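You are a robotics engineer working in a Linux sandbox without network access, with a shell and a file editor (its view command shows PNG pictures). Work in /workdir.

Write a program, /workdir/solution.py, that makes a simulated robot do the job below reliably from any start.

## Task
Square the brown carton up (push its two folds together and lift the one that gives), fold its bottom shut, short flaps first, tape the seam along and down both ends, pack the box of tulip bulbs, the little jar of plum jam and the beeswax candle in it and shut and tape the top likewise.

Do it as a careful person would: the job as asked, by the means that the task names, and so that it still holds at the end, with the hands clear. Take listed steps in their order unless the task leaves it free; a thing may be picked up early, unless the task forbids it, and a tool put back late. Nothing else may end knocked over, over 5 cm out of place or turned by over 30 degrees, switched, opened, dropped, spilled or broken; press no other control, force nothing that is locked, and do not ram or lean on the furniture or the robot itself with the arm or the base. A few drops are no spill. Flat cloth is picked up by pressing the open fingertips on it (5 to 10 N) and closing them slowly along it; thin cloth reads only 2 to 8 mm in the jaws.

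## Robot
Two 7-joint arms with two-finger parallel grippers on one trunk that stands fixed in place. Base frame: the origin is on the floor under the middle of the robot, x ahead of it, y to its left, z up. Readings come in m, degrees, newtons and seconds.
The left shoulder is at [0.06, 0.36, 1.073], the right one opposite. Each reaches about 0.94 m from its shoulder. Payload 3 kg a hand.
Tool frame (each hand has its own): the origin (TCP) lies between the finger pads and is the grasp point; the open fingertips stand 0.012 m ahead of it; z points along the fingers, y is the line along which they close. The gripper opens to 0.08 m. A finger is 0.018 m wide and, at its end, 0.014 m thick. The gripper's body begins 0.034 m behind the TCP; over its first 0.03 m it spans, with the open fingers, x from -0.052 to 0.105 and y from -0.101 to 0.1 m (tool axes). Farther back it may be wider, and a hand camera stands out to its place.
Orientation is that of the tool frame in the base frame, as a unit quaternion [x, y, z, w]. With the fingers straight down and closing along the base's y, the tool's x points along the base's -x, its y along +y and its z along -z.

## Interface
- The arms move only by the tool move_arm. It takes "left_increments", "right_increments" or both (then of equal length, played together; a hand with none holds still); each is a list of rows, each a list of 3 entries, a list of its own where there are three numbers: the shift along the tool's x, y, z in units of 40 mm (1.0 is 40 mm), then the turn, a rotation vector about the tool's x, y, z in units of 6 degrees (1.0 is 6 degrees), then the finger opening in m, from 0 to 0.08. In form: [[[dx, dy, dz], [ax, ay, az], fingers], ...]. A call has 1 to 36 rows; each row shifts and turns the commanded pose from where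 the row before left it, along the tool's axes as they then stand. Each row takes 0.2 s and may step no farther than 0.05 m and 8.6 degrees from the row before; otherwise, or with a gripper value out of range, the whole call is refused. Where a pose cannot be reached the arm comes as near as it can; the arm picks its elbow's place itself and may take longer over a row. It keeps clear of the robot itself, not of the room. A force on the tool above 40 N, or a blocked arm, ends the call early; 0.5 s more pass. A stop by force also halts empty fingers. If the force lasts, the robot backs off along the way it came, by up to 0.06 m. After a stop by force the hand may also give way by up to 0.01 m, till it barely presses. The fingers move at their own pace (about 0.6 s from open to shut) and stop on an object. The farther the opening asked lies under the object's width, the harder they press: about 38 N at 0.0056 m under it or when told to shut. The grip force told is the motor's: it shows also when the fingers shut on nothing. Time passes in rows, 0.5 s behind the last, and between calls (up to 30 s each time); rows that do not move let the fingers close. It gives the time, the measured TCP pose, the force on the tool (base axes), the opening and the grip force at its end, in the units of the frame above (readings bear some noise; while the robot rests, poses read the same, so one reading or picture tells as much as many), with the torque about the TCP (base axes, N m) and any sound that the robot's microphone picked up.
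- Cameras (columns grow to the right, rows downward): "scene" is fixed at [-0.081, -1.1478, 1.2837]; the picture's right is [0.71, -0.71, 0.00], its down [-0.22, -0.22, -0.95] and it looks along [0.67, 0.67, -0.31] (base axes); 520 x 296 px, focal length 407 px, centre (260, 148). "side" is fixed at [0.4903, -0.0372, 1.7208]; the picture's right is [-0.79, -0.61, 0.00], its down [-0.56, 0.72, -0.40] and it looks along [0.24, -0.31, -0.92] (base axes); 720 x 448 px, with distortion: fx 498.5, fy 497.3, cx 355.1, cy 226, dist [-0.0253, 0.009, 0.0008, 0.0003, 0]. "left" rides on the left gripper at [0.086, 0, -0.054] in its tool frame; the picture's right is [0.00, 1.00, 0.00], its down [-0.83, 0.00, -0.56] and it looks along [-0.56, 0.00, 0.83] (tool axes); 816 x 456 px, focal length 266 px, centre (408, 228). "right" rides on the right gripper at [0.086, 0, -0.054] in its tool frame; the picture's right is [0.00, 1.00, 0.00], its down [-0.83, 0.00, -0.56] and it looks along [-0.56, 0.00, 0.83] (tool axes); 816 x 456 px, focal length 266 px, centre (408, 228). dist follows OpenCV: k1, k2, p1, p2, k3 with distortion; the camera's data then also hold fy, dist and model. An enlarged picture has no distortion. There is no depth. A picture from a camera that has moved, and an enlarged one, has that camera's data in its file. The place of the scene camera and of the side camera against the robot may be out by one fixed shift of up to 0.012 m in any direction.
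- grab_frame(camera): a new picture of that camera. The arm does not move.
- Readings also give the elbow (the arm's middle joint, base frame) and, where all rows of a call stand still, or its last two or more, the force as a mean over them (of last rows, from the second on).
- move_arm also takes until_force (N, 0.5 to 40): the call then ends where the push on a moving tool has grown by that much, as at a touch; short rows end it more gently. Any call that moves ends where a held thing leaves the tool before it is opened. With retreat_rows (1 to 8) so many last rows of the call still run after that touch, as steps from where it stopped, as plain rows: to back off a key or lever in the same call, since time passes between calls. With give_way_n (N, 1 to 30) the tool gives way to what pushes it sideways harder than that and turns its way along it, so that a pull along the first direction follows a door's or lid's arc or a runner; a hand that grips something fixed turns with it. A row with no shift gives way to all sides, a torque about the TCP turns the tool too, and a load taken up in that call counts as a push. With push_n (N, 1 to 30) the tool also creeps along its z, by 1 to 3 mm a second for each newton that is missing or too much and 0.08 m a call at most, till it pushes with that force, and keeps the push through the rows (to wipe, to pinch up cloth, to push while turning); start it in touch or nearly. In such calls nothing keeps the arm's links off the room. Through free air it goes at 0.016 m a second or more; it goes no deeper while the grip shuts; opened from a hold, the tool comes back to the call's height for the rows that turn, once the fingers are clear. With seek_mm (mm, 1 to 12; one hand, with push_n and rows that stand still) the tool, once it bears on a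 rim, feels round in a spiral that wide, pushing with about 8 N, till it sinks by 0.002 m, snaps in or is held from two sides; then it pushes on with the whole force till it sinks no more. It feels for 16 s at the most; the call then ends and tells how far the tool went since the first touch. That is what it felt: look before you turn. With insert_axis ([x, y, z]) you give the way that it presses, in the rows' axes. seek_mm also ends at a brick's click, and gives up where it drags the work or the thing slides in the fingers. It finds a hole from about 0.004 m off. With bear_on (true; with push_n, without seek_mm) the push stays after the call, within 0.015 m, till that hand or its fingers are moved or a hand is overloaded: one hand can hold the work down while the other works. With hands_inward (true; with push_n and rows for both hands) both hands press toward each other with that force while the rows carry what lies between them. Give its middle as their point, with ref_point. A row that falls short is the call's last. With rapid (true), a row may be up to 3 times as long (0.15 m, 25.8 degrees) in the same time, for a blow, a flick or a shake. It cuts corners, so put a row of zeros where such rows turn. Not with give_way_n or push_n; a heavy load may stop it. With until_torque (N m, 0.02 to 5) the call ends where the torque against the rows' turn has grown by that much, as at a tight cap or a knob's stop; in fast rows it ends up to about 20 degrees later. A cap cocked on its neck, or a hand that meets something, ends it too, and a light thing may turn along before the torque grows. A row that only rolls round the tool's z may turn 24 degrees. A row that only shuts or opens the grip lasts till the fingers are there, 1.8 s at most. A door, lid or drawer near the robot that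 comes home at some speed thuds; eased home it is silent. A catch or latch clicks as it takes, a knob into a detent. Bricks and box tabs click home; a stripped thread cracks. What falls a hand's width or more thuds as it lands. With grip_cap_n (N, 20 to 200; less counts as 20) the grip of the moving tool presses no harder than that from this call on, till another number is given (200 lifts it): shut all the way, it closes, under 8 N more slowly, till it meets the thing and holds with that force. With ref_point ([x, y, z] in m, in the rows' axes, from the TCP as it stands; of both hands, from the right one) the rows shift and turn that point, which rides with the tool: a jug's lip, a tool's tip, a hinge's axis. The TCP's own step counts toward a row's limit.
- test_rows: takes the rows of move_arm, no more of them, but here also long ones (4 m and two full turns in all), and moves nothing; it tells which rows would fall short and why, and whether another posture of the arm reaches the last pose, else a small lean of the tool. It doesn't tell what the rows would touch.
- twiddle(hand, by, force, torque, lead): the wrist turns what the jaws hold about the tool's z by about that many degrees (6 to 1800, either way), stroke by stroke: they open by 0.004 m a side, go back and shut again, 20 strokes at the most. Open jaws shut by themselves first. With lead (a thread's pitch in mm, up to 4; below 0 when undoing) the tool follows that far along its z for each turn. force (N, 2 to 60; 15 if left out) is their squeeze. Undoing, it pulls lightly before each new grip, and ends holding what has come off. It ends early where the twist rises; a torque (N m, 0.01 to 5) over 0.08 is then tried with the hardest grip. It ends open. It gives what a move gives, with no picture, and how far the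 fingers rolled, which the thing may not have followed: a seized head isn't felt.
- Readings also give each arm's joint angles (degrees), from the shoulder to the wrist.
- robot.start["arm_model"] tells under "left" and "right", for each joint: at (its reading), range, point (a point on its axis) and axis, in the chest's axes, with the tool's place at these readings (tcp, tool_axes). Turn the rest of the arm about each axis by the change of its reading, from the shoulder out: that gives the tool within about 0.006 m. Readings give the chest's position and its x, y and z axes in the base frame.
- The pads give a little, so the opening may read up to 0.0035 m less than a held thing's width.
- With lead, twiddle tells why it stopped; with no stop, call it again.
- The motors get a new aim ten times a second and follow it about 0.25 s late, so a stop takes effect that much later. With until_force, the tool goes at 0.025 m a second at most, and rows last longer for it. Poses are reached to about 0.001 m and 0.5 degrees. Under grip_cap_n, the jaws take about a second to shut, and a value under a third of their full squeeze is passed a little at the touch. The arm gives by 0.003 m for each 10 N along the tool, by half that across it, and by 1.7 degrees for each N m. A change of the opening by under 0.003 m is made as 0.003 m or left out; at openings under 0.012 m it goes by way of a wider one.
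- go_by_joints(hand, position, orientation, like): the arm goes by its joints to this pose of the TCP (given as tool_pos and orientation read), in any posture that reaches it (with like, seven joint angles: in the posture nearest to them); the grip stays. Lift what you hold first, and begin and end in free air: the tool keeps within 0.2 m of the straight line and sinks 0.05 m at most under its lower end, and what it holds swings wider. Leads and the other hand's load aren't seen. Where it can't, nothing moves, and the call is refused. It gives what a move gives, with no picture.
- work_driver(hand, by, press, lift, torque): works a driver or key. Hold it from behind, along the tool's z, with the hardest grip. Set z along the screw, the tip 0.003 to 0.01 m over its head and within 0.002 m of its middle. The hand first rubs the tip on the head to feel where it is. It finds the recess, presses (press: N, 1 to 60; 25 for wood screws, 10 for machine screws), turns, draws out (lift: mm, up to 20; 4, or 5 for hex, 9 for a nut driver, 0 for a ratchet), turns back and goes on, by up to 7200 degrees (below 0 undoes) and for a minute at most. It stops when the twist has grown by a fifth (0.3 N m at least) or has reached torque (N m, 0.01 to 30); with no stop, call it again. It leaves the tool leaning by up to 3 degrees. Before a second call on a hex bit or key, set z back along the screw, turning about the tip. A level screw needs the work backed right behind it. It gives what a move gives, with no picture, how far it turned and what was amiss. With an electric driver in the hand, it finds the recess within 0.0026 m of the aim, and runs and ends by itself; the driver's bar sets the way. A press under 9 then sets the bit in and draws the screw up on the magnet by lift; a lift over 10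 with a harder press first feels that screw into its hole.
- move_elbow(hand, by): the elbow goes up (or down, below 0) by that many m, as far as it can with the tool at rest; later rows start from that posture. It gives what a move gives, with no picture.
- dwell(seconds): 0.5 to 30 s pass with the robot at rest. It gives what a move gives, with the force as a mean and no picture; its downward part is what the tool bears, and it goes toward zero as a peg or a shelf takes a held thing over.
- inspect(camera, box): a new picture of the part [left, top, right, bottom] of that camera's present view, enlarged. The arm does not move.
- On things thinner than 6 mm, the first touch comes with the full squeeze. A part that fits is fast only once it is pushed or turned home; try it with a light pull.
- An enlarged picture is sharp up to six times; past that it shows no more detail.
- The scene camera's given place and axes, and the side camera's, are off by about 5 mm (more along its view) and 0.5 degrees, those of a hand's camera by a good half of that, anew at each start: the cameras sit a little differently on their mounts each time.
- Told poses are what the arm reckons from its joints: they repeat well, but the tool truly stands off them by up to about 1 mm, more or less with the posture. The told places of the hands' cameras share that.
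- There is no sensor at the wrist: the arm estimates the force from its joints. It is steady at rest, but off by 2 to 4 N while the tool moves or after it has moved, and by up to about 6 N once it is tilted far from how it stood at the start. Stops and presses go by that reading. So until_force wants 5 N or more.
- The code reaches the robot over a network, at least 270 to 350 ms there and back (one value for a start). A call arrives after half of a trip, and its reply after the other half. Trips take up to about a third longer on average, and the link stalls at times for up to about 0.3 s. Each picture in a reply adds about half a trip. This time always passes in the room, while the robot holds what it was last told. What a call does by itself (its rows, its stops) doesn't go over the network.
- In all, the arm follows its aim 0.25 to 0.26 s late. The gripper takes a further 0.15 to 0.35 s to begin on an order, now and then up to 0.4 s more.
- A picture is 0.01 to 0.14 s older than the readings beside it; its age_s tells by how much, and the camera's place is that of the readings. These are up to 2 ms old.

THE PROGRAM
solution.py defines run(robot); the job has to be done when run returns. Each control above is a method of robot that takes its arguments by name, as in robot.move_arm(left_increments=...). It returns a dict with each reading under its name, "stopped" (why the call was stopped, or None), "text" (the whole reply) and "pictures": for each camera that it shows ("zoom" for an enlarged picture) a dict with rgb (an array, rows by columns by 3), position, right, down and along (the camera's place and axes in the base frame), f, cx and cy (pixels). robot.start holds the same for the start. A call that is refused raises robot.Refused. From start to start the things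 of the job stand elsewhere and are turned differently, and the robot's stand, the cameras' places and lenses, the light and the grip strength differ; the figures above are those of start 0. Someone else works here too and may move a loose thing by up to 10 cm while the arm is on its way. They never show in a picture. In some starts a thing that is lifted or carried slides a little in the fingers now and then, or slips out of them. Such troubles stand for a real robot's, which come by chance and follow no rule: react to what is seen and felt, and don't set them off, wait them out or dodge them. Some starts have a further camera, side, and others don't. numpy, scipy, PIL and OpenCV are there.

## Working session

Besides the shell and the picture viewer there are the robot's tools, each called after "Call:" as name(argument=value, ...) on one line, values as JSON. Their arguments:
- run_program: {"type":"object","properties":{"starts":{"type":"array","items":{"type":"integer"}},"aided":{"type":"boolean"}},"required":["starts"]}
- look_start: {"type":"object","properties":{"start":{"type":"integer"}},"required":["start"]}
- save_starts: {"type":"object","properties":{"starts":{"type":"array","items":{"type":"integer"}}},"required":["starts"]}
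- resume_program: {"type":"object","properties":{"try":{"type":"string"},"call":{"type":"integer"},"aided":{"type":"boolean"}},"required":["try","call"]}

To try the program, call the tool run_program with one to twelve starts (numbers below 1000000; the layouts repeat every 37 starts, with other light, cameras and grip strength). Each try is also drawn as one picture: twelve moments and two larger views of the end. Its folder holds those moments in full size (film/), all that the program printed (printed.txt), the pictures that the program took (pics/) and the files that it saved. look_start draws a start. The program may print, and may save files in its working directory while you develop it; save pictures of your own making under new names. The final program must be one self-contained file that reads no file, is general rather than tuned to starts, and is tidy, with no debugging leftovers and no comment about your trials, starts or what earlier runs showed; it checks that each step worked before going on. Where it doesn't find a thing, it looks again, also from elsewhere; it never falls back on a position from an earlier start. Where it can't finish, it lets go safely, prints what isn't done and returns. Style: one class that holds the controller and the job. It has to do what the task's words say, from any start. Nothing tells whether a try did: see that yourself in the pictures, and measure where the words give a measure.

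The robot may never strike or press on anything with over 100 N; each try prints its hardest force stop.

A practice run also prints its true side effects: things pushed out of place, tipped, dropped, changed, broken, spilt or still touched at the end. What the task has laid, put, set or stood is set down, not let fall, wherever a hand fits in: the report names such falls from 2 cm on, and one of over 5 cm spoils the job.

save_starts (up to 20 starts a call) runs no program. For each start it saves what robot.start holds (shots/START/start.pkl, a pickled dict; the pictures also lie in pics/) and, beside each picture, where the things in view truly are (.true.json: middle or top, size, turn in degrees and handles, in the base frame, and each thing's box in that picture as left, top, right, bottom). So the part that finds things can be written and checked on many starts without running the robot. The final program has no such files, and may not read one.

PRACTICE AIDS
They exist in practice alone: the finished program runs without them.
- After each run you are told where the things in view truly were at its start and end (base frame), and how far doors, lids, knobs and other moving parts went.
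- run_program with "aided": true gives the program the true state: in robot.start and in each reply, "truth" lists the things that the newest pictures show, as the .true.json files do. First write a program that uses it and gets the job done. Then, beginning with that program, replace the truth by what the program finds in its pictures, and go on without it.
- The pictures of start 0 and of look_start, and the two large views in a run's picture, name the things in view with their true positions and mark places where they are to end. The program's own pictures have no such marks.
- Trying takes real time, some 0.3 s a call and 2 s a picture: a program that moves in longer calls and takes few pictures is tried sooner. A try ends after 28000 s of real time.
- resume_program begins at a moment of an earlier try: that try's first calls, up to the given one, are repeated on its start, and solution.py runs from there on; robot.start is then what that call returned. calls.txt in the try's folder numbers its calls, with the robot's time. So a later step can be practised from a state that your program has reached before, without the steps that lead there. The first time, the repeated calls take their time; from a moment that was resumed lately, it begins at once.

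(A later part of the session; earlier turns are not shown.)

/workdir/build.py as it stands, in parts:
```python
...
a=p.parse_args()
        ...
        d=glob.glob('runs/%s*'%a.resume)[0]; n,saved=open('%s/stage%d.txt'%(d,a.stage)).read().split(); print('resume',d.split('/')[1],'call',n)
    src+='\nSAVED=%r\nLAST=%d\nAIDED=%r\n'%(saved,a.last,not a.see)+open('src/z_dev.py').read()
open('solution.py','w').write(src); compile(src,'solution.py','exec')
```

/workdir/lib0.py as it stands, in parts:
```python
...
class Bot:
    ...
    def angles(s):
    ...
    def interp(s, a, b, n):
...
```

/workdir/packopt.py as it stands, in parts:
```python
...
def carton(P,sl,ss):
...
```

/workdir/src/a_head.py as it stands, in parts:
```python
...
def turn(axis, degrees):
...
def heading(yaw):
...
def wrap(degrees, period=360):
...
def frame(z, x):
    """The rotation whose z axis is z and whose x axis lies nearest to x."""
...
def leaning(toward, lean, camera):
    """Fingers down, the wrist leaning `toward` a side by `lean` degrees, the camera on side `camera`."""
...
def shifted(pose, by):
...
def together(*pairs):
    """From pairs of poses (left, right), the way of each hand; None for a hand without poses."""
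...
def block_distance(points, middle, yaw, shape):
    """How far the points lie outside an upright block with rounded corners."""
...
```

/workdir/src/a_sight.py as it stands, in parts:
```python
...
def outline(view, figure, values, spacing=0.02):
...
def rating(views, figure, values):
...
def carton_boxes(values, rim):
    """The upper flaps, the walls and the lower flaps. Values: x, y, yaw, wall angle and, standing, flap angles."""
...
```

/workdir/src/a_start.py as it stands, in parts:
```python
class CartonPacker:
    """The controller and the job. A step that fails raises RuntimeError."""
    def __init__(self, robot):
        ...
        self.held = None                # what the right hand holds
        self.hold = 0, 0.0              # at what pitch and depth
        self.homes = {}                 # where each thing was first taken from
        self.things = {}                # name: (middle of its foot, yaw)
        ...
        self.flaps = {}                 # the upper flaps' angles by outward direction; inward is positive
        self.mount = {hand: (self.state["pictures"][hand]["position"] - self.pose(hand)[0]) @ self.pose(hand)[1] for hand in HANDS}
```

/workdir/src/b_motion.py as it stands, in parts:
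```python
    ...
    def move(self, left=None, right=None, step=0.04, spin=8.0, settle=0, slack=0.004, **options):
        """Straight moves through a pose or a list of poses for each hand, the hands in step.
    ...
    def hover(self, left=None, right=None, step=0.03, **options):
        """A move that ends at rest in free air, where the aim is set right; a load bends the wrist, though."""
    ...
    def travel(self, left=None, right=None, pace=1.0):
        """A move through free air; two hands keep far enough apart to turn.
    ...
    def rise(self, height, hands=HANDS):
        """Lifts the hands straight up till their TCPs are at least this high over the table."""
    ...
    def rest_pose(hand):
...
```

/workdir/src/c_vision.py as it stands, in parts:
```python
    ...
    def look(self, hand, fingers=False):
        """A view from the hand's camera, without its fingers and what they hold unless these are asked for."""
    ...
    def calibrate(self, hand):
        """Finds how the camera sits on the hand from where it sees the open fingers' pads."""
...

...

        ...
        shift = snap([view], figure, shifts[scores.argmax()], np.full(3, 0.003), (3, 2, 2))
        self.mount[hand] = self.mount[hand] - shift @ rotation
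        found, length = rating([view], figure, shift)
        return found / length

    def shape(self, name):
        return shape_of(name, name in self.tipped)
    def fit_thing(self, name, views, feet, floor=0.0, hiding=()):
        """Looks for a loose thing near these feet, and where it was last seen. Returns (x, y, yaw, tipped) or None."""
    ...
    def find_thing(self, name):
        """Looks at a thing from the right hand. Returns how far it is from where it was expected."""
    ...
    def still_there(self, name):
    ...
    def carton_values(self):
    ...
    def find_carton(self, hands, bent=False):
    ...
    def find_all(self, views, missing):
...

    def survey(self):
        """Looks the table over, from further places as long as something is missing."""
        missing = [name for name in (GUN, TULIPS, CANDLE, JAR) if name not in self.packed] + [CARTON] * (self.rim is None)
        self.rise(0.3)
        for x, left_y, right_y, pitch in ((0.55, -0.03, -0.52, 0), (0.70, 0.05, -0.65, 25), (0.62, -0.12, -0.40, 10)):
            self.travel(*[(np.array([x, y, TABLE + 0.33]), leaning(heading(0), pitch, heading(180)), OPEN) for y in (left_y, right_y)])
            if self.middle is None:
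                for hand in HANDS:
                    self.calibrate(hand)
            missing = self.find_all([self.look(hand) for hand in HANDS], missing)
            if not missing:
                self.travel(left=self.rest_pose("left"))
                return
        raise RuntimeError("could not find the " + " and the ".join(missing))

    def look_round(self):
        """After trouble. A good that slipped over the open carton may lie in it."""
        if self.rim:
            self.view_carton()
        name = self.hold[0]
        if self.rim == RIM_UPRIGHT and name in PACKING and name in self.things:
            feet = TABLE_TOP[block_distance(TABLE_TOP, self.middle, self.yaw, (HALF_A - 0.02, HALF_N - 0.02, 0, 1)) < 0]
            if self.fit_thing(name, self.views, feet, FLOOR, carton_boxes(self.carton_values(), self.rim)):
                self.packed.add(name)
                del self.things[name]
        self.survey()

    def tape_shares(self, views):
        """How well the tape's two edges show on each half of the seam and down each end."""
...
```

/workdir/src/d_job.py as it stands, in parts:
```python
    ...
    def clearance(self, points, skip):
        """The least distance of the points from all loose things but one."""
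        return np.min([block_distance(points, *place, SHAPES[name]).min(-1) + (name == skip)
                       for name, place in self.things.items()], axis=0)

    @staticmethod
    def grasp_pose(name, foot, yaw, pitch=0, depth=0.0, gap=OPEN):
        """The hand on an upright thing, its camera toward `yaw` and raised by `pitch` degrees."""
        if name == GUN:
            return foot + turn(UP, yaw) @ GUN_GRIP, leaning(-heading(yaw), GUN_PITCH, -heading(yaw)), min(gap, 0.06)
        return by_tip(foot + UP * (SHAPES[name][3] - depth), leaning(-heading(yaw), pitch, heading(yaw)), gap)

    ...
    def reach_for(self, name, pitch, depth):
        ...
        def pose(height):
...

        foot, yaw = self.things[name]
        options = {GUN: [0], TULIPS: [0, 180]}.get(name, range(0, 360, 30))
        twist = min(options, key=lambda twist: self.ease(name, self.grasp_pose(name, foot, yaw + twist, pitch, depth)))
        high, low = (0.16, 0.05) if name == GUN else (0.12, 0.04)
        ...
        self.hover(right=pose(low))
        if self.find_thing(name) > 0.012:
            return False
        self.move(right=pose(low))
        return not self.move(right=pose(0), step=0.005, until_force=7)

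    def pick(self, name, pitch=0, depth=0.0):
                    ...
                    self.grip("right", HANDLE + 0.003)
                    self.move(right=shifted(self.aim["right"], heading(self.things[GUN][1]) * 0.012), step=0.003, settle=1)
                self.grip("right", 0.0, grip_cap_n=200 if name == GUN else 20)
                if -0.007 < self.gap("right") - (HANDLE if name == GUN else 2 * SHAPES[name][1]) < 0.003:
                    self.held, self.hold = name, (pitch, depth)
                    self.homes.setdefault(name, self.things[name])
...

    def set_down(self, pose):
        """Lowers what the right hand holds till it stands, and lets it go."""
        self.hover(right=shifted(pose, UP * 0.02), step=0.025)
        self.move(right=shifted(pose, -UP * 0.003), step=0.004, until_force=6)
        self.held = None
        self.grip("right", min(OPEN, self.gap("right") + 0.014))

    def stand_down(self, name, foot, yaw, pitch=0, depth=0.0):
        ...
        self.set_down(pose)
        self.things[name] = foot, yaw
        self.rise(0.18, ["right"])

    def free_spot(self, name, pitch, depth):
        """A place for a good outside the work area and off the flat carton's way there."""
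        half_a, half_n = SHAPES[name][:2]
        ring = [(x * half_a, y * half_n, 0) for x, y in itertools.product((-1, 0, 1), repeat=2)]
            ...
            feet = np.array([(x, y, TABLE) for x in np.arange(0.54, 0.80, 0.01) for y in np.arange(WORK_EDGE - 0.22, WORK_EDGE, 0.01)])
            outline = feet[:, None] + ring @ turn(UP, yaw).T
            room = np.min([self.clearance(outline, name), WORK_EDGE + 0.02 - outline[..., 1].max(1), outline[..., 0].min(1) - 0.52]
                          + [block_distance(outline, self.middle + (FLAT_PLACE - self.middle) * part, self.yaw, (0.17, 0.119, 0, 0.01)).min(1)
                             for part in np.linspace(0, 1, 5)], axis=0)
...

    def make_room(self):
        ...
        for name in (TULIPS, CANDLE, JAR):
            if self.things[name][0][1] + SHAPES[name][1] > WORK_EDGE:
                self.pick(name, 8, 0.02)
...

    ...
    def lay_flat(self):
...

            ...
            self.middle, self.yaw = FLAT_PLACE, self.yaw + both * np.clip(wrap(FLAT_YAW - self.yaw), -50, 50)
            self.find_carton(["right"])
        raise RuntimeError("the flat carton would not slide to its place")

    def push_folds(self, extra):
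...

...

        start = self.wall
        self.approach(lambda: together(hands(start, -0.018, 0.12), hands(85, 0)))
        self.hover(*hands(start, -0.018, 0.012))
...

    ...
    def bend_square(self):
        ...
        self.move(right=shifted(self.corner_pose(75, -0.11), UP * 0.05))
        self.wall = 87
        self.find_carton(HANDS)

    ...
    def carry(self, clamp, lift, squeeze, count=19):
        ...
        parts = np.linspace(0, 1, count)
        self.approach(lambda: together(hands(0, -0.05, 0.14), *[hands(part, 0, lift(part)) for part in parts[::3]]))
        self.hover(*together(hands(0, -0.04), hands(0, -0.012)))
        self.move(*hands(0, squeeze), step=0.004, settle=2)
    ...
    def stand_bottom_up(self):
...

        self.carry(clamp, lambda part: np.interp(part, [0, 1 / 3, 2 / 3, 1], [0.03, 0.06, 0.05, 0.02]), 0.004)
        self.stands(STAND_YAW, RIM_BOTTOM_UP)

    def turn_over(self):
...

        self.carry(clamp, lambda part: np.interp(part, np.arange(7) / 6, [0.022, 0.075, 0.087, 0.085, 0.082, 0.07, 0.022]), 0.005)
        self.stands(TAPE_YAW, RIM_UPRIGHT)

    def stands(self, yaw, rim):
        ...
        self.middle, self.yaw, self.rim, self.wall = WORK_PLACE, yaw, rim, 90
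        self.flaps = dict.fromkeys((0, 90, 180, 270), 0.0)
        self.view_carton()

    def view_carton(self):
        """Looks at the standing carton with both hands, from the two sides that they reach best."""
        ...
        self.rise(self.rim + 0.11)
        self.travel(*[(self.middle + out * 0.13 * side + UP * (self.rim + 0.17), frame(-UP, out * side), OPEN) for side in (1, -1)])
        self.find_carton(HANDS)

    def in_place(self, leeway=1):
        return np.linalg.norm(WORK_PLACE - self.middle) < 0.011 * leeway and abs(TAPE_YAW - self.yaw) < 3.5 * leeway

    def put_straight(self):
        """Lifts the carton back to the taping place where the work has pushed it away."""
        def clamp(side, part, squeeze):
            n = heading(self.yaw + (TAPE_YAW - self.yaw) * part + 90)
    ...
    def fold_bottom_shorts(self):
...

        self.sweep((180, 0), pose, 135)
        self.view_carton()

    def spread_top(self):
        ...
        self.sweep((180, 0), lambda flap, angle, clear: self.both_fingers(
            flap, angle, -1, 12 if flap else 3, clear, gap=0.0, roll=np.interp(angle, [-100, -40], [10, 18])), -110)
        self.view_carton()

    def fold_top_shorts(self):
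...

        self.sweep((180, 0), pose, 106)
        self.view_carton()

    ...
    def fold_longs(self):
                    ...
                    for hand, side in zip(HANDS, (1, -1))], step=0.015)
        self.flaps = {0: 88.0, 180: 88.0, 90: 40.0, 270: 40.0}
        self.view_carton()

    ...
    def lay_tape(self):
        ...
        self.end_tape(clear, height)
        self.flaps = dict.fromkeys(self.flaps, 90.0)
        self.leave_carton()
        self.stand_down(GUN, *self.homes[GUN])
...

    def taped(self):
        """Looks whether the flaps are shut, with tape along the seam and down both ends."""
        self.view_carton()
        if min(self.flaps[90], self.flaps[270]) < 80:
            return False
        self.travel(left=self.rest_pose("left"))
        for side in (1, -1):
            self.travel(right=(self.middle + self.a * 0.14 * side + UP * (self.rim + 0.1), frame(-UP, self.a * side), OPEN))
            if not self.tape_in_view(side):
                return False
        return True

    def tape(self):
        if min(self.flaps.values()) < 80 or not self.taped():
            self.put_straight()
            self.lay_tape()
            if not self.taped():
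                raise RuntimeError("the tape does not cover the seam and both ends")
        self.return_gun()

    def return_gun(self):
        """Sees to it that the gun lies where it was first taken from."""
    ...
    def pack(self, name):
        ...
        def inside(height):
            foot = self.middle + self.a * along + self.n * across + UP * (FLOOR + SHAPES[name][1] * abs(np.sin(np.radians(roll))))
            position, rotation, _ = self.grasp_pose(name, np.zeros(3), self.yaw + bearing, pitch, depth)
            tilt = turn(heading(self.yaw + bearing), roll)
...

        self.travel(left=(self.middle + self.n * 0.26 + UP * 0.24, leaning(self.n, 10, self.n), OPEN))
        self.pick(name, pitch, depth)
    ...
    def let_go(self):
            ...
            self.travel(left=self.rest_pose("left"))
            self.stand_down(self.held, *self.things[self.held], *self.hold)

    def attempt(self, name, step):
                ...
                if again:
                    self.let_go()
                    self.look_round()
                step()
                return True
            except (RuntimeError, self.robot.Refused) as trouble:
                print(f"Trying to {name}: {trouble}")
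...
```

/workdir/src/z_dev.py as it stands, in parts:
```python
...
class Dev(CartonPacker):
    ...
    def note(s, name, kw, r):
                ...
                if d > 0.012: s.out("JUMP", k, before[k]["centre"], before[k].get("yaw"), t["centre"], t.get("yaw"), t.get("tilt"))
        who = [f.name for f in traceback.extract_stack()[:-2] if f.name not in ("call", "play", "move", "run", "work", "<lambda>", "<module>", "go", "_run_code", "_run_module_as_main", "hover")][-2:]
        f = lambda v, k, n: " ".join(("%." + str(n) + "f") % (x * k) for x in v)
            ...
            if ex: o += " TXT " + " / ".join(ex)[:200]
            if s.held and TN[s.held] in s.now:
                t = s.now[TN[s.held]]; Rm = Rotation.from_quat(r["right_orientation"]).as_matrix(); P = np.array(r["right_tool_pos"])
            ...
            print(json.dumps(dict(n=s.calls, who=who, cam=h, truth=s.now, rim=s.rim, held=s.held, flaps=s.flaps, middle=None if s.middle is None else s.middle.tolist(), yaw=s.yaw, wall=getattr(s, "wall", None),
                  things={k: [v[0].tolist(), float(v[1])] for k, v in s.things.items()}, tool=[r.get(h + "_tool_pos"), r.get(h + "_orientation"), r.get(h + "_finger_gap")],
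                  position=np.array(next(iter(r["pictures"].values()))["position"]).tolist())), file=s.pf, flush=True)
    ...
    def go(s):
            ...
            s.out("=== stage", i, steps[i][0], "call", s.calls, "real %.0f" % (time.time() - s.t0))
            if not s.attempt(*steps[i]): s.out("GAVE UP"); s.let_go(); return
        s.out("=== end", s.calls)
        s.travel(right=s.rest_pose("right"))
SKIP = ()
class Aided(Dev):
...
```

```bash
cd /workdir && cp -r src src_before_wiring && python3 - <<'EOF'
import re
def sub(path, old, new, count=1):
    s=open(path).read()
    assert s.count(old)>=1, (path, old)
    if count==1: assert s.count(old)==1, (path, old, s.count(old))
    open(path,'w').write(s.replace(old,new))
J='src/d_job.py'; V='src/c_vision.py'; A='src/a_start.py'
sub(A,'''        self.hold = 0, 0.0              # at what pitch and depth
''','''        self.grasp = None, 0, 0.0       # what it took last, at what pitch and depth
''')
sub(A,'''        self.mount =''','''        self.views = []                 # the newest views of the carton
        self.mount =''')
sub(J,'block_distance(points, *place, SHAPES[name]).min(-1)','block_distance(points, *place, self.shape(name)).min(-1)')
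sub(J,'''    @staticmethod
    def grasp_pose(name, foot, yaw, pitch=0, depth=0.0, gap=OPEN):
        """The hand on an upright thing, its camera''','''    def grasp_pose(self, name, foot, yaw, pitch=0, depth=0.0, gap=OPEN):
        """The hand on a thing, its camera''')
sub(J,'UP * (SHAPES[name][3] - depth)','UP * (self.shape(name)[3] - depth)')
sub(J,'''        options = {GUN: [0], TULIPS: [0, 180]}.get(name, range(0, 360, 30))
''','''        options = [0] if name == GUN else [0, 180] if name == TULIPS or name in self.tipped else range(0, 360, 30)
''')
sub(J,'''        if self.find_thing(name) > 0.012:
            return False
        self.move(right=pose(low))
        return not self.move(right=pose(0), step=0.005, until_force=7)
''','''        return self.still_there(name) and not self.move(right=pose(0), step=0.005, until_force=7)
''')
sub(J,'heading(self.things[GUN][1]) * 0.012)','heading(self.things[GUN][1]) * 0.014)')
sub(J,'(HANDLE if name == GUN else 2 * SHAPES[name][1])','(HANDLE if name == GUN else 2 * self.shape(name)[1])')
sub(J,'self.held, self.hold = name, (pitch, depth)','self.held, self.grasp = name, (name, pitch, depth)')
sub(J,'''        self.hover(right=shifted(pose, UP * 0.02), step=0.025)
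        self.move(right=shifted(pose, -UP * 0.003), step=0.004, until_force=6)
        self.held = None
''','''        self.hover(right=shifted(pose, UP * 0.03), step=0.025)
        self.move(right=shifted(pose, -UP * 0.003), step=0.004, until_force=6)
        name, self.held = self.held, None
        if self.gap("right") < 0.01:
            raise RuntimeError(f"the {name} has left the fingers")
''')
sub(J,'''        self.things[name] = foot, yaw
        self.rise(0.18, ["right"])
''','''        self.things[name] = foot, yaw
        self.rise(0.18, ["right"])
        self.find_thing(name)
''')
sub(J,'half_a, half_n = SHAPES[name][:2]','half_a, half_n = self.shape(name)[:2]')
sub(J,'''            outline = feet[:, None] + ring @ turn(UP, yaw).T
            room = np.min([self.clearance(outline, name), WORK_EDGE + 0.02 - outline[..., 1].max(1), outline[..., 0].min(1) - 0.52]
                          + [block_distance(outline, self.middle''','''            rims = feet[:, None] + ring @ turn(UP, yaw).T
            room = np.min([self.clearance(rims, name), WORK_EDGE + 0.02 - rims[..., 1].max(1), rims[..., 0].min(1) - 0.52]
                          + [block_distance(rims, self.middle''')
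sub(J,'if self.things[name][0][1] + SHAPES[name][1] > WORK_EDGE:','if self.things[name][0][1] + self.shape(name)[1] > WORK_EDGE + 0.005:')
sub(J,'''        start = self.wall
        self.approach''','''        start = self.wall if self.wall > 8 else 2
        self.approach''')
sub(J,'''        self.find_carton(["right"])
        if self.wall < 22:''','''        self.find_carton(["right"], bent=True)
        if self.wall < 22:''')
sub(J,'''        self.wall = 87
        self.find_carton(HANDS)''','''        self.wall = 87
        self.find_carton(HANDS, bent=True)''')
sub(J,'''        self.approach(lambda: together(hands(0, -0.05, 0.14), *[hands(part, 0, lift(part)) for part in parts[::3]]))
''','''        self.travel(*together(hands(0, -0.05, 0.14), *[hands(part, 0, lift(part)) for part in parts[::3]]))
''')
sub(J,'''        self.carry(clamp, lambda part: np.interp(part, [0, 1 / 3, 2 / 3, 1], [0.03, 0.06, 0.05, 0.02]), 0.004)
        self.stands(STAND_YAW, RIM_BOTTOM_UP)
''','''        if self.rim is None:
            self.carry(clamp, lambda part: np.interp(part, [0, 1 / 3, 2 / 3, 1], [0.03, 0.06, 0.05, 0.02]), 0.004)
            self.stands(STAND_YAW, RIM_BOTTOM_UP)
''')
sub(J,'''        self.carry(clamp, lambda part: np.interp(part, np.arange(7) / 6, [0.022, 0.075, 0.087, 0.085, 0.082, 0.07, 0.022]), 0.005)
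        self.stands(TAPE_YAW, RIM_UPRIGHT)
''','''        if self.rim == RIM_BOTTOM_UP:
            self.carry(clamp, lambda part: np.interp(part, np.arange(7) / 6, [0.022, 0.075, 0.087, 0.085, 0.082, 0.07, 0.022]), 0.005)
            self.stands(TAPE_YAW, RIM_UPRIGHT)
''')
sub(J,'self.flaps = dict.fromkeys((0, 90, 180, 270), 0.0)','self.flaps = dict.fromkeys(FLAPS, 0.0)')
sub(J,'''    def view_carton(self):''','''    def view_carton(self, bent=True):''')
sub(J,'''OPEN) for side in (1, -1)])
        self.find_carton(HANDS)
''','''OPEN) for side in (1, -1)])
        self.find_carton(HANDS, bent)

    def check_flaps(self, flaps, least, most=135):
        """Looks whether these flaps have stayed between these angles."""
        self.view_carton()
        if not all(least < self.flaps[flap] < most for flap in flaps):
            raise RuntimeError("a flap did not stay where it was bent")
''')
sub(J,'''        self.sweep((180, 0), pose, 135)
        self.view_carton()''','''        self.sweep((180, 0), pose, 135)
        self.check_flaps((0, 180), 40)''')
sub(J,'''[10, 18])), -110)
        self.view_carton()''','''[10, 18])), -110)
        self.check_flaps(FLAPS, -135, -35)''')
sub(J,'''        self.sweep((180, 0), pose, 106)
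        self.view_carton()''','''        self.sweep((180, 0), pose, 106)
        self.check_flaps((0, 180), 20)''')
sub(J,'''        self.flaps = {0: 88.0, 180: 88.0, 90: 40.0, 270: 40.0}
        self.view_carton()''','''        self.flaps = {0: 88.0, 180: 88.0, 90: 40.0, 270: 40.0}
        self.check_flaps((90, 270), 15)''')
sub(J,'''        self.flaps = dict.fromkeys(self.flaps, 90.0)
        self.leave_carton()''','''        self.flaps = dict.fromkeys(FLAPS, 90.0)
        self.leave_carton()''')
s=open(J).read()
i=s.index('    def taped(self):'); j=s.index('    def return_gun(self):')
s=s[:i]+'''    def taped(self):
        """Looks whether there is tape along the seam and down both ends."""
        self.flaps = dict.fromkeys(FLAPS, 90.0)
        self.view_carton(bent=False)
        self.travel(left=self.rest_pose("left"))
        for side in (1, -1):
            self.travel(right=(self.middle + self.a * 0.14 * side + UP * (self.rim + 0.1), frame(-UP, self.a * side), OPEN))
            self.views.append(self.look("right"))
        return min(self.tape_shares(self.views)) > 0.5

    def tape(self):
        if min(self.flaps[90], self.flaps[270]) < 60 or not self.taped():
            self.put_straight()
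            self.lay_tape()
            if not self.taped():
                raise RuntimeError("the tape does not cover the seam and both ends")
        self.return_gun()

'''+s[j:]
open(J,'w').write(s)
sub(J,'''            foot = self.middle + self.a * along + self.n * across + UP * (FLOOR + SHAPES[name][1] * abs(np.sin(np.radians(roll))))
''','''            half_n = self.shape(name)[1]
            inward = np.sign(along) * max(0.0, half_n - SHAPES[name][1])
            foot = self.middle + self.a * (along - inward) + self.n * across + UP * (FLOOR + half_n * abs(np.sin(np.radians(roll))))
''')
sub(J,'''        self.travel(left=(self.middle + self.n * 0.26''','''        if name in self.packed:
            return
        self.travel(left=(self.middle + self.n * 0.26''')
sub(J,'''        del self.things[name]
        self.view_carton()''','''        self.stow(name)
        self.view_carton()

    def stow(self, name):
        self.packed.add(name)
        del self.things[name]''')
sub(J,'self.stand_down(self.held, *self.things[self.held], *self.hold)','self.stand_down(self.held, *self.things[self.held], *self.grasp[1:])')
s=open(V).read()
i=s.index('    def survey(self):'); j=s.index('    def tape_shares(')
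s=s[:i]+'''    def survey(self):
        """Looks the table over, from further places as long as something is missing."""
        missing = [name for name in (GUN, TULIPS, CANDLE, JAR) if name not in self.packed] + [CARTON] * (self.rim is None)
        self.rise(0.3)
        for x, left_y, right_y, pitch in ((0.55, -0.03, -0.52, 0), (0.70, 0.05, -0.65, 25), (0.62, -0.12, -0.40, 10)):
            self.travel(*[(np.array([x, y, TABLE + 0.33]), leaning(heading(0), pitch, heading(180)), OPEN) for y in (left_y, right_y)])
            if self.middle is None:
                for hand in HANDS:
                    self.calibrate(hand)
            missing = self.find_all([self.look(hand) for hand in HANDS], missing)
            if not missing:
                break
        if missing == [self.grasp[0]] and self.in_carton(missing[0]):
            self.stow(missing.pop())
        if missing:
            raise RuntimeError("could not find the " + " and the ".join(missing))
        self.travel(left=self.rest_pose("left"))

    def in_carton(self, name):
        """Whether a good that slipped from the fingers lies in the open carton."""
        if self.rim != RIM_UPRIGHT or name == GUN:
            return False
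        self.view_carton()
        feet = TABLE_TOP[block_distance(TABLE_TOP, self.middle, self.yaw, (HALF_A - 0.02, HALF_N - 0.02, 0, 1)) < 0]
        return self.fit_thing(name, self.views, feet, FLOOR, carton_boxes(self.carton_values(), self.rim)) is not None

'''+s[j:]
s=s.replace('''        self.mount[hand] = self.mount[hand] - shift @ rotation
        found, length = rating([view], figure, shift)
        return found / length
''','''        found, length = rating([view], figure, shift)
        if found > 0.35 * length:
            self.mount[hand] = self.mount[hand] - shift @ rotation
''')
open(V,'w').write(s)
sub(J,'''                    self.let_go()
                    self.look_round()
''','''                    self.let_go()
                    if self.rim:
                        self.view_carton()
                    self.survey()
''')
EOF
grep -n "SHAPES\|\.hold\b" src/*.py
```

```text
src/a_head.py:40:SHAPES = {TULIPS: (0.045, 0.026, 0.0, 0.042), JAR: (0.027, 0.027, 0.027, 0.068),
src/a_head.py:133:    half_a, half_n, _, height = SHAPES[name]
src/a_head.py:134:    return (half_a, height / 2, 0.0, 2 * half_n) if tipped else SHAPES[name]
src/a_sight.py:193:    return [(np.vstack([middle + rotation @ (x, y, (low + high - SHAPES[name][3]) / 2), (rotation * (size[0], size[-1], (high - low) / 2)).T]),
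src/d_job.py:574:            inward = np.sign(along) * max(0.0, half_n - SHAPES[name][1])
```

```bash
cd /workdir && python3 - <<'EOF'
s=open('src/z_dev.py').read()
i=s.index('SKIP = ()')
s=s[:i].rstrip('\n')+'''
    def true_carton(s):
        T, rim = s.T, s.rim
        try:
            if rim is None:
                y = T["brown carton inside"]["yaw"]; ax = T["brown carton front bottom flap"]["axis"]; y += wrap(np.degrees(np.arctan2(ax[1], ax[0])) - y, 180) / 2
                m = np.array([*T["brown carton"]["centre"][:2], 0.77]) + 0.07 * heading(y)
                return np.array([m[0], m[1], y, (s.now.get("brown carton left wall") or T["brown carton right wall"])["now"]])
            F = [T["brown carton %s %s flap" % (k, "top" if rim < 0.12 else "bottom")] for k in ("left", "right", "front", "back")]
            P = np.array([t["pivot"] for t in F]); m = P.mean(0); d = P[1] - P[0]
            y = s.yaw + wrap(np.degrees(np.arctan2(d[1], d[0])) - s.yaw, 180); d = P[3] - P[2]; w = (np.degrees(np.arctan2(d[1], d[0])) - y) % 180
            fl = {int(round((np.degrees(np.arctan2(*(p - m)[1::-1])) - y) / 90) % 4) * 90: t["now"] for t, p in zip(F, P)}
            return np.array([m[0], m[1], y, w] + [fl[k] for k in FLAPS])
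        except KeyError: return None
    def fit_carton(s, views, guesses, bent):
        t0 = time.process_time(); ok = CartonPacker.fit_carton(s, views, guesses, bent); best, fits, q, length = s.fits
        v = fits[best]; t = s.true_carton() if s.yaw is not None else None; f = lambda v: " ".join("%.0f" % x for x in v)
        o = "SEE carton %s best%d q%.2f L%.0f (%s) %.1f w%.0f [%s]" % (ok, best, q[best], length[best], f(v[:2] * 1000), v[2], v[3], f(v[4:]))
        if t is not None:
            e = v - t; e[2] = wrap(e[2]); bad = np.linalg.norm(e[:2]) > 0.004 or abs(e[2]) > 2 or abs(e[3]) > 5 or (len(e) > 4 and np.abs(e[4:]).max() > 12)
            o += " ERR(%.1f %.1f) %.1f w%.1f [%s]%s" % (e[0] * 1000, e[1] * 1000, e[2], e[3], f(e[4:]), " BAD" * int(bad))
        s.out(o + " cpu%.1f" % (time.process_time() - t0)); return ok
    def fit_thing(s, name, views, feet, *a):
        t0 = time.process_time(); fit = CartonPacker.fit_thing(s, name, views, feet, *a); o = "SEE %s" % name
        if fit:
            b = max(s.fits); o += " (%.0f %.0f) %.1f tip%d e%.2f t%.2f" % (fit[0] * 1000, fit[1] * 1000, fit[2], fit[3], b[2], b[3]); t = s.T.get(TN[name])
            if t:
                e = np.subtract(fit[:2], t["centre"][:2]); ey = wrap(fit[2] - t["yaw"], 360 if name == GUN else 180) * (name in (GUN, TULIPS))
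                o += " ERR(%.1f %.1f) %.1f tilt%s%s" % (e[0] * 1000, e[1] * 1000, ey, t.get("tilt"), " BAD" * int(np.linalg.norm(e) > 0.006 or abs(ey) > 5))
        else: o += " NONE BAD"
        s.out(o + " cpu%.1f" % (time.process_time() - t0)); return fit
    def tape_shares(s, views):
        r = CartonPacker.tape_shares(s, views); s.out("SEE tape", np.round(r, 2), "BAD" * int(min(r) < 0.6)); return r
    def calibrate(s, hand):
        m = s.mount[hand]; CartonPacker.calibrate(s, hand); s.out("SEE mount", hand, np.round((s.mount[hand] - m) * 1000, 1))
SKIP = ("views", "fits")
def run(robot):
    Dev(robot).go()
'''
s=s.replace('''tool=[r.get(h + "_tool_pos"), r.get(h + "_orientation"), r.get(h + "_finger_gap")],''','''tool=[s.state.get(h + "_tool_pos"), s.state.get(h + "_orientation"), s.state.get(h + "_finger_gap")], mount=s.mount[h].tolist() if h in HANDS else None, tipped=list(s.tipped),''')
s=s.replace('''not in ("call", "play", "move", "run", "work", "<lambda>", "<module>", "go", "_run_code", "_run_module_as_main", "hover")][-2:]''','''not in ("call", "play", "move", "run", "work", "<lambda>", "<module>", "go", "_run_code", "_run_module_as_main", "hover", "look", "<listcomp>")][-2:]''')
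s=s.replace('''        if s.held and TN''','''        if s.held and TN''')
s=s.replace('''            if not s.attempt(*steps[i]): s.out("GAVE UP"); s.let_go(); return
        s.out("=== end", s.calls)
        s.travel(right=s.rest_pose("right"))''','''            if not s.attempt(*steps[i]): s.out("GAVE UP"); s.let_go(); return
        s.out("=== end", s.calls)
        s.travel(*map(s.rest_pose, HANDS))''')
open('src/z_dev.py','w').write(s)
b=open('build.py').read()
b=b.replace("""    src+='\\nSAVED=%r\\nLAST=%d\\nAIDED=%r\\n'%(saved,a.last,not a.see)+open('src/z_dev.py').read()
""","""    src+='\\nSAVED=%r\\nLAST=%d\\n'%(saved,a.last)+open('src/z_dev.py').read()
else:
    src=''.join(l for l in src.splitlines(True) if 'self.fits = ' not in l).replace('(*values, tipped), edges, tint))','(*values, tipped)))')+'\\n\\ndef run(robot):\\n    CartonPacker(robot).work()\\n'
""")
open('build.py','w').write(b)
EOF
cat build.py | tail -6; python3 build.py --final && python3 -m pyflakes solution.py 2>&1 | head; python3 build.py; sed -i "s/'FAILED|JUMP|MOVED|GOBY'/'FAILED|JUMP|MOVED|GOBY'/" fl
```

```text
    if a.resume:
        d=glob.glob('runs/%s*'%a.resume)[0]; n,saved=open('%s/stage%d.txt'%(d,a.stage)).read().split(); print('resume',d.split('/')[1],'call',n)
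    src+='\nSAVED=%r\nLAST=%d\n'%(saved,a.last)+open('src/z_dev.py').read()
else:
    src=''.join(l for l in src.splitlines(True) if 'self.fits = ' not in l).replace('(*values, tipped), edges, tint))','(*values, tipped)))')+'\n\ndef run(robot):\n    CartonPacker(robot).work()\n'
open('solution.py','w').write(src); compile(src,'solution.py','exec')
python3.13: No module named pyflakes
```

Call:
run_program(starts=[5,8,12,13], aided=true)

```text
start 5: the program crashed; ended at 645 s after 271 calls; force stops 0; side effects: none; picture: runs/080_start5/film.png
truly, at the start (base frame, m): brown carton middle [0.691, -0.281, 0.772], turned -98.0 degrees; box of tulip bulbs middle [0.613, -0.105, 0.791], turned -45.0 degrees; brown carton inside top [0.649, -0.275, 0.843], turned -98.0 degrees; little jar of plum jam middle [0.685, -0.587, 0.804], turned -74.0 degrees; beeswax candle middle [0.753, -0.065, 0.797], turned -94.0 degrees; brown carton back bottom flap middle [0.589, -0.408, 0.781], turned to 0.0 degrees (shut 90.0, open 0.0); brown carton front bottom flap middle [0.608, -0.269, 0.772], turned to 0.0 degrees (shut 90.0, open 0.0); brown carton left bottom flap middle [0.616, -0.24, 0.778], turned to 0.0 degrees (shut 90.0, open 0.0); brown carton back wall middle [0.672, -0.419, 0.781], turned to 178.0 degrees (shut 90.0, open 0.0); brown carton left wall middle [0.695, -0.251, 0.778], turned to 2.0 degrees (shut 90.0, open 0.0); brown carton left top flap middle [0.774, -0.262, 0.778], turned to 0.0 degrees (shut 90.0, open 0.0); brown carton front top flap middle [0.774, -0.292, 0.772], turned to 0.0 degrees (shut 90.0, open 0.0); brown carton back top flap middle [0.755, -0.431, 0.781], turned to 0.0 degrees (shut 90.0, open 0.0); checked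 napkin middle [0.969, 0.016, 0.807], its own corners [[1.05, -0.079, 0.783], [0.895, 0.055, 0.775], [1.008, 0.097, 0.775], [1.03, 0.073, 0.775]], 23% lying open
truly, at the end (base frame, m): brown carton middle [0.618, -0.2, 0.82], turned 163.0 degrees; box of tulip bulbs middle [0.79, -0.589, 0.791], turned -135.0 degrees; brown carton inside top [0.638, -0.132, 0.778], turned 163.0 degrees; little jar of plum jam middle [0.685, -0.587, 0.804], turned -74.0 degrees; beeswax candle middle [0.599, -0.589, 0.797], turned 116.0 degrees; teal tape gun middle [0.716, -0.73, 0.799], turned 2.0 degrees; brown carton back top flap middle [0.661, -0.032, 0.887], turned to -58.8 degrees (shut 90.0, open 0.0); brown carton back wall middle [0.652, -0.061, 0.82], turned to 92.7 degrees (shut 90.0, open 0.0); brown carton left top flap middle [0.762, -0.167, 0.882], turned to -59.2 degrees (shut 90.0, open 0.0); brown carton right top flap middle [0.508, -0.095, 0.884], turned to -57.0 degrees (shut 90.0, open 0.0); brown carton back bottom flap middle [0.642, -0.095, 0.772], turned to 90.1 degrees (shut 90.0, open 0.0); brown carton left wall middle [0.733, -0.16, 0.82], turned to 87.3 degrees (shut 90.0, open 0.0); brown carton right wall middle [0.537, -0.102, 0.82], turned to 87.3 degrees (shut 90.0, open 0.0); checked napkin middle [0.969, 0.016, 0.807], its own corners [[1.05, -0.079, 0.783], [0.895, 0.055, 0.775], [1.008, 0.097, 0.775], [1.03, 0.073, 0.775]], 23% lying open; carton leaflet middle [1.082, -0.337, 0.903], turned -91.0 degrees; brown carton front top flap middle [0.609, -0.23, 0.886], turned to -60.2 degrees (shut 90.0, open 0.0)
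truly, parts that move: brown carton back bottom flap turns from 90 (shut) to 0 (open) degrees: 0 at the start, -4.1 to 90.3 on the way, 90.1 at the end; brown carton front bottom flap turns from 90 (shut) to 0 (open) degrees: 0 at the start, 0 to 90.4 on the way, 90.1 at the end; brown carton left bottom flap turns from 90 (shut) to 0 (open) degrees: 0 at the start, 0 to 130.5 on the way, 89.8 at the end; brown carton back wall turns from 90 (shut) to 0 (open) degrees: 178 at the start, 45 to 178 on the way, 92.7 at the end; brown carton left wall turns from 90 (shut) to 0 (open) degrees: 2 at the start, 2 to 135 on the way, 87.3 at the end; brown carton left top flap turns from 90 (shut) to 0 (open) degrees: 0 at the start, -112.5 to 0 on the way, -59.2 at the end; brown carton front top flap turns from 90 (shut) to 0 (open) degrees: 0 at the start, -114.5 to 6 on the way, -60.2 at the end; brown carton back top flap turns from 90 (shut) to 0 (open) degrees: 0 at the start, -112 to 0.6 on the way, -58.8 at the end
Trying to tape the bottom: the roller did not meet the carton
Trying to pack the box of tulip bulbs: it found no way there; nothing moved
Trying to pack the box of tulip bulbs: a pose was out of reach
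Trying to pack the box of tulip bulbs: a pose was out of reach
Trying to pack the box of tulip bulbs: a pose was out of reach
Traceback (most recent call last):
  File "solution.py", line 1552, in run
    Dev(robot).go()
    ~~~~~~~~~~~~~^^
  File "solution.py", line 1513, in go
    if not s.attempt(*steps[i]): s.out("GAVE UP"); s.let_go(); return
                                                   ~~~~~~~~^^
  File "solution.py", line 1504, in let_go
    s.out("FAILED (see printed)", s.state["left_joint angles"], s.state["right_joint angles"]); s.robot.grab_frame(camera="scene"); CartonPacker.let_go(s)
                                                                                                                                    ~~~~~~~~~~~~~~~~~~~^^^
  File "solution.py", line 1407, in let_go
    self.rise(0.3)
    ~~~~~~~~~^^^^^
  File "solution.py", line 599, in rise
    self.move(**ways, slack=0.1)
    ~~~~~~~~~^^^^^^^^^^^^^^^^^^^
  File "solution.py", line 498, in move
    return self.play({hand: poses + poses[-1:] * settle for hand, poses in path.items()}, slack, options)
           ~~~~~~~~~^^^^^^^^^^^^^^^^^^^^^^^^^^^^^^^^^^^^^^^^^^^^^^^^^^^^^^^^^^^^^^^^^^^^^^^^^^^^^^^^^^^^^
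  File "solution.py", line 1498, in play
    try: return CartonPacker.play(s, path, slack, options)
                ~~~~~~~~~~~~~~~~~^^^^^^^^^^^^^^^^^^^^^^^^^
  File "solution.py", line 527, in play
    raise RuntimeError("a pose was out of reach")
RuntimeError: a pose was out of reach

start 8: the program ran to its end; ended at 928 s after 385 calls; force stops 0; side effects: none; picture: runs/080_start8/film.png
truly, at the start (base frame, m): brown carton middle [0.735, -0.203, 0.772], turned -94.0 degrees; box of tulip bulbs middle [0.595, 0.016, 0.791], turned -40.0 degrees; brown carton inside top [0.693, -0.2, 0.843], turned -94.0 degrees; little jar of plum jam middle [0.69, -0.545, 0.804], turned -90.0 degrees; beeswax candle middle [0.73, -0.05, 0.797], turned -90.0 degrees; brown carton back bottom flap middle [0.642, -0.337, 0.781], turned to 0.0 degrees (shut 90.0, open 0.0); brown carton right bottom flap middle [0.644, -0.367, 0.774], turned to -0.0 degrees (shut 90.0, open 0.0); brown carton front bottom flap middle [0.651, -0.197, 0.772], turned to 0.0 degrees (shut 90.0, open 0.0); brown carton back wall middle [0.726, -0.342, 0.781], turned to 178.0 degrees (shut 90.0, open 0.0); brown carton left bottom flap middle [0.657, -0.167, 0.778], turned to 0.0 degrees (shut 90.0, open 0.0); arm rest board middle [0.635, -0.475, 0.66], turned 180.0 degrees; brown carton left wall middle [0.737, -0.173, 0.778], turned to 2.0 degrees (shut 90.0, open 0.0); brown carton back top flap middle [0.809, -0.348, 0.781], turned to 0.0 degrees (shut 90.0, open 0.0)
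truly, at the end (base frame, m): brown carton middle [0.61, -0.197, 0.82], turned 164.0 degrees; box of tulip bulbs middle [0.674, -0.135, 0.798], turned 103.0 degrees; brown carton inside top [0.63, -0.128, 0.778], turned 164.0 degrees; little jar of plum jam middle [0.576, -0.081, 0.811], turned 78.0 degrees; beeswax candle middle [0.577, -0.145, 0.804], turned -111.0 degrees; brown carton back top flap middle [0.637, -0.08, 0.895], turned to 42.0 degrees (shut 90.0, open 0.0); brown carton front top flap middle [0.617, -0.173, 0.894], turned to 44.3 degrees (shut 90.0, open 0.0); brown carton right top flap middle [0.564, -0.107, 0.865], turned to 88.4 degrees (shut 90.0, open 0.0); brown carton left top flap middle [0.69, -0.147, 0.865], turned to 88.5 degrees (shut 90.0, open 0.0); brown carton back wall middle [0.644, -0.057, 0.82], turned to 92.7 degrees (shut 90.0, open 0.0); brown carton left wall middle [0.725, -0.155, 0.82], turned to 87.3 degrees (shut 90.0, open 0.0); brown carton right wall middle [0.529, -0.098, 0.82], turned to 87.3 degrees (shut 90.0, open 0.0); brown carton back bottom flap middle [0.634, -0.091, 0.772], turned to 90.0 degrees (shut 90.0, open 0.0); brown carton left bottom flap middle [0.69, -0.147, 0.775], turned to 89.7 degrees (shut 90.0, open 0.0); brown carton front bottom flap middle [0.62, -0.162, 0.772], turned to 90.0 degrees (shut 90.0, open 0.0); teal tape gun middle [0.808, -0.402, 0.816], turned -21.0 degrees
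truly, parts that move: brown carton back bottom flap turns from 90 (shut) to 0 (open) degrees: 0 at the start, -3.2 to 90.3 on the way, 90 at the end; brown carton right bottom flap turns from 90 (shut) to 0 (open) degrees: -0 at the start, -0 to 130.9 on the way, 89.7 at the end; brown carton front bottom flap turns from 90 (shut) to 0 (open) degrees: 0 at the start, -0.1 to 90.4 on the way, 90 at the end; brown carton back wall turns from 90 (shut) to 0 (open) degrees: 178 at the start, 45 to 178 on the way, 92.7 at the end; brown carton left bottom flap turns from 90 (shut) to 0 (open) degrees: 0 at the start, 0 to 132.4 on the way, 89.7 at the end; brown carton left wall turns from 90 (shut) to 0 (open) degrees: 2 at the start, 2 to 135 on the way, 87.3 at the end; brown carton back top flap turns from 90 (shut) to 0 (open) degrees: 0 at the start, -111.9 to 90.3 on the way, 42 at the end; brown carton left top flap turns from 90 (shut) to 0 (open) degrees: 0 at the start, -108 to 103 on the way, 88.5 at the end
Trying to tape the top: stopped in row 5 (right hand): the held thing left the tool; the commanded pose is now the measured one
Trying to tape the top: stopped in row 11 (right hand): the held thing left the tool; the commanded pose is now the measured one
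Trying to tape the top: it found no way there; nothing moved
Trying to tape the top: it found no way there; nothing moved

start 12: the program ran to its end; ended at 958 s after 396 calls; force stops 0; side effects: none; picture: runs/080_start12/film.png
truly, at the start (base frame, m): brown carton middle [0.668, -0.228, 0.772], turned -101.0 degrees; box of tulip bulbs middle [0.651, -0.009, 0.791], turned 156.0 degrees; brown carton inside top [0.627, -0.22, 0.843], turned -101.0 degrees; little jar of plum jam middle [0.69, -0.532, 0.804], turned -100.0 degrees; beeswax candle middle [0.752, -0.034, 0.797], turned -83.0 degrees; brown carton back bottom flap middle [0.558, -0.349, 0.781], turned to 0.0 degrees (shut 90.0, open 0.0); brown carton right bottom flap middle [0.556, -0.379, 0.774], turned to -0.0 degrees (shut 90.0, open 0.0); brown carton front bottom flap middle [0.586, -0.212, 0.772], turned to 0.0 degrees (shut 90.0, open 0.0); brown carton left bottom flap middle [0.596, -0.183, 0.778], turned to 0.0 degrees (shut 90.0, open 0.0); brown carton back wall middle [0.64, -0.366, 0.781], turned to 178.0 degrees (shut 90.0, open 0.0); brown carton left wall middle [0.674, -0.199, 0.778], turned to 2.0 degrees (shut 90.0, open 0.0); brown carton back top flap middle [0.722, -0.382, 0.781], turned to 0.0 degrees (shut 90.0, open 0.0); brown carton front top flap middle [0.75, -0.245, 0.772], turned to 0.0 degrees (shut 90.0, open 0.0); brown carton left top flap middle [0.753, -0.215, 0.778], turned to 0.0 degrees (shut 90.0, open 0.0)
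truly, at the end (base frame, m): brown carton middle [0.615, -0.2, 0.82], turned 166.0 degrees; box of tulip bulbs middle [0.676, -0.136, 0.798], turned 105.0 degrees; brown carton inside top [0.632, -0.13, 0.778], turned 166.0 degrees; little jar of plum jam middle [0.581, -0.086, 0.811], turned 74.0 degrees; beeswax candle middle [0.581, -0.146, 0.804], turned 167.0 degrees; brown carton front top flap middle [0.623, -0.165, 0.868], turned to 90.2 degrees (shut 90.0, open 0.0); teal tape gun middle [0.703, -0.663, 0.799], turned -2.0 degrees; brown carton right top flap middle [0.566, -0.112, 0.864], turned to 89.9 degrees (shut 90.0, open 0.0); brown carton left top flap middle [0.694, -0.146, 0.864], turned to 89.9 degrees (shut 90.0, open 0.0)
truly, parts that move: brown carton back bottom flap turns from 90 (shut) to 0 (open) degrees: 0 at the start, -3.9 to 90.3 on the way, 90 at the end; brown carton right bottom flap turns from 90 (shut) to 0 (open) degrees: -0 at the start, -0 to 129.8 on the way, 89.7 at the end; brown carton front bottom flap turns from 90 (shut) to 0 (open) degrees: 0 at the start, -0.4 to 90.5 on the way, 90 at the end; brown carton left bottom flap turns from 90 (shut) to 0 (open) degrees: 0 at the start, 0 to 131.5 on the way, 89.7 at the end; brown carton back wall turns from 90 (shut) to 0 (open) degrees: 178 at the start, 45 to 178 on the way, 92.2 at the end; brown carton left wall turns from 90 (shut) to 0 (open) degrees: 2 at the start, 2 to 135 on the way, 87.8 at the end; brown carton back top flap turns from 90 (shut) to 0 (open) degrees: 0 at the start, -111.7 to 90.3 on the way, 90.2 at the end; brown carton front top flap turns from 90 (shut) to 0 (open) degrees: 0 at the start, -113.2 to 90.4 on the way, 90.2 at the end

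start 13: the program ran to its end; ended at 1050 s after 439 calls; force stops 2, the hardest at 40 N; side effects: none; picture: runs/080_start13/film.png
truly, at the start (base frame, m): brown carton middle [0.716, -0.252, 0.772], turned -98.0 degrees; box of tulip bulbs middle [0.621, -0.087, 0.791], turned -178.0 degrees; brown carton inside top [0.674, -0.246, 0.843], turned -98.0 degrees; little jar of plum jam middle [0.71, -0.532, 0.804], turned -109.0 degrees; beeswax candle middle [0.737, -0.072, 0.797], turned -98.0 degrees; brown carton back bottom flap middle [0.612, -0.378, 0.781], turned to 0.0 degrees (shut 90.0, open 0.0); brown carton right bottom flap middle [0.612, -0.409, 0.774], turned to -0.0 degrees (shut 90.0, open 0.0); brown carton back wall middle [0.695, -0.39, 0.781], turned to 178.0 degrees (shut 90.0, open 0.0); brown carton right wall middle [0.691, -0.42, 0.774], turned to 2.0 degrees (shut 90.0, open 0.0); brown carton front bottom flap middle [0.633, -0.24, 0.772], turned to 0.0 degrees (shut 90.0, open 0.0); brown carton left bottom flap middle [0.641, -0.211, 0.778], turned to 0.0 degrees (shut 90.0, open 0.0); light swift arm middle [0.602, -0.475, 0.679], turned -90.0 degrees; brown carton left wall middle [0.72, -0.222, 0.778], turned to 2.0 degrees (shut 90.0, open 0.0); brown carton back top flap middle [0.778, -0.403, 0.781], turned to 0.0 degrees (shut 90.0, open 0.0)
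truly, at the end (base frame, m): brown carton middle [0.617, -0.198, 0.82], turned 164.0 degrees; box of tulip bulbs middle [0.682, -0.137, 0.798], turned -76.0 degrees; brown carton inside top [0.637, -0.129, 0.778], turned 164.0 degrees; little jar of plum jam middle [0.59, -0.081, 0.811], turned 32.0 degrees; beeswax candle middle [0.587, -0.146, 0.804], turned 33.0 degrees; brown carton front top flap middle [0.627, -0.164, 0.868], turned to 90.2 degrees (shut 90.0, open 0.0); teal tape gun middle [0.709, -0.695, 0.799], turned -4.0 degrees; light swift arm middle [0.602, -0.475, 0.679], turned -90.0 degrees; brown carton left top flap middle [0.697, -0.147, 0.864], turned to 89.9 degrees (shut 90.0, open 0.0); brown carton right top flap middle [0.571, -0.109, 0.864], turned to 89.9 degrees (shut 90.0, open 0.0)
truly, parts that move: brown carton back bottom flap turns from 90 (shut) to 0 (open) degrees: 0 at the start, -3.4 to 90.3 on the way, 90 at the end; brown carton right bottom flap turns from 90 (shut) to 0 (open) degrees: -0 at the start, -0.1 to 130.5 on the way, 89.7 at the end; brown carton back wall turns from 90 (shut) to 0 (open) degrees: 178 at the start, 45 to 178 on the way, 92.4 at the end; brown carton right wall turns from 90 (shut) to 0 (open) degrees: 2 at the start, 2 to 135 on the way, 87.6 at the end; brown carton front bottom flap turns from 90 (shut) to 0 (open) degrees: 0 at the start, -0.2 to 90.4 on the way, 90 at the end; brown carton left bottom flap turns from 90 (shut) to 0 (open) degrees: 0 at the start, 0 to 132.1 on the way, 89.7 at the end; brown carton left wall turns from 90 (shut) to 0 (open) degrees: 2 at the start, 2 to 135 on the way, 87.6 at the end; brown carton back top flap turns from 90 (shut) to 0 (open) degrees: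 0 at the start, -111.3 to 90.3 on the way, 90.2 at the end
Trying to square the carton up: stopped in row 17 (right hand): the force on the tool passed its limit at 40 N (the readings are from after the stop); the commanded pose is now the measured one
Trying to square the carton up: stopped in row 12 (right hand): the force on the tool passed its limit at 40 N (the readings are from after the stop); the commanded pose is now the measured one
```

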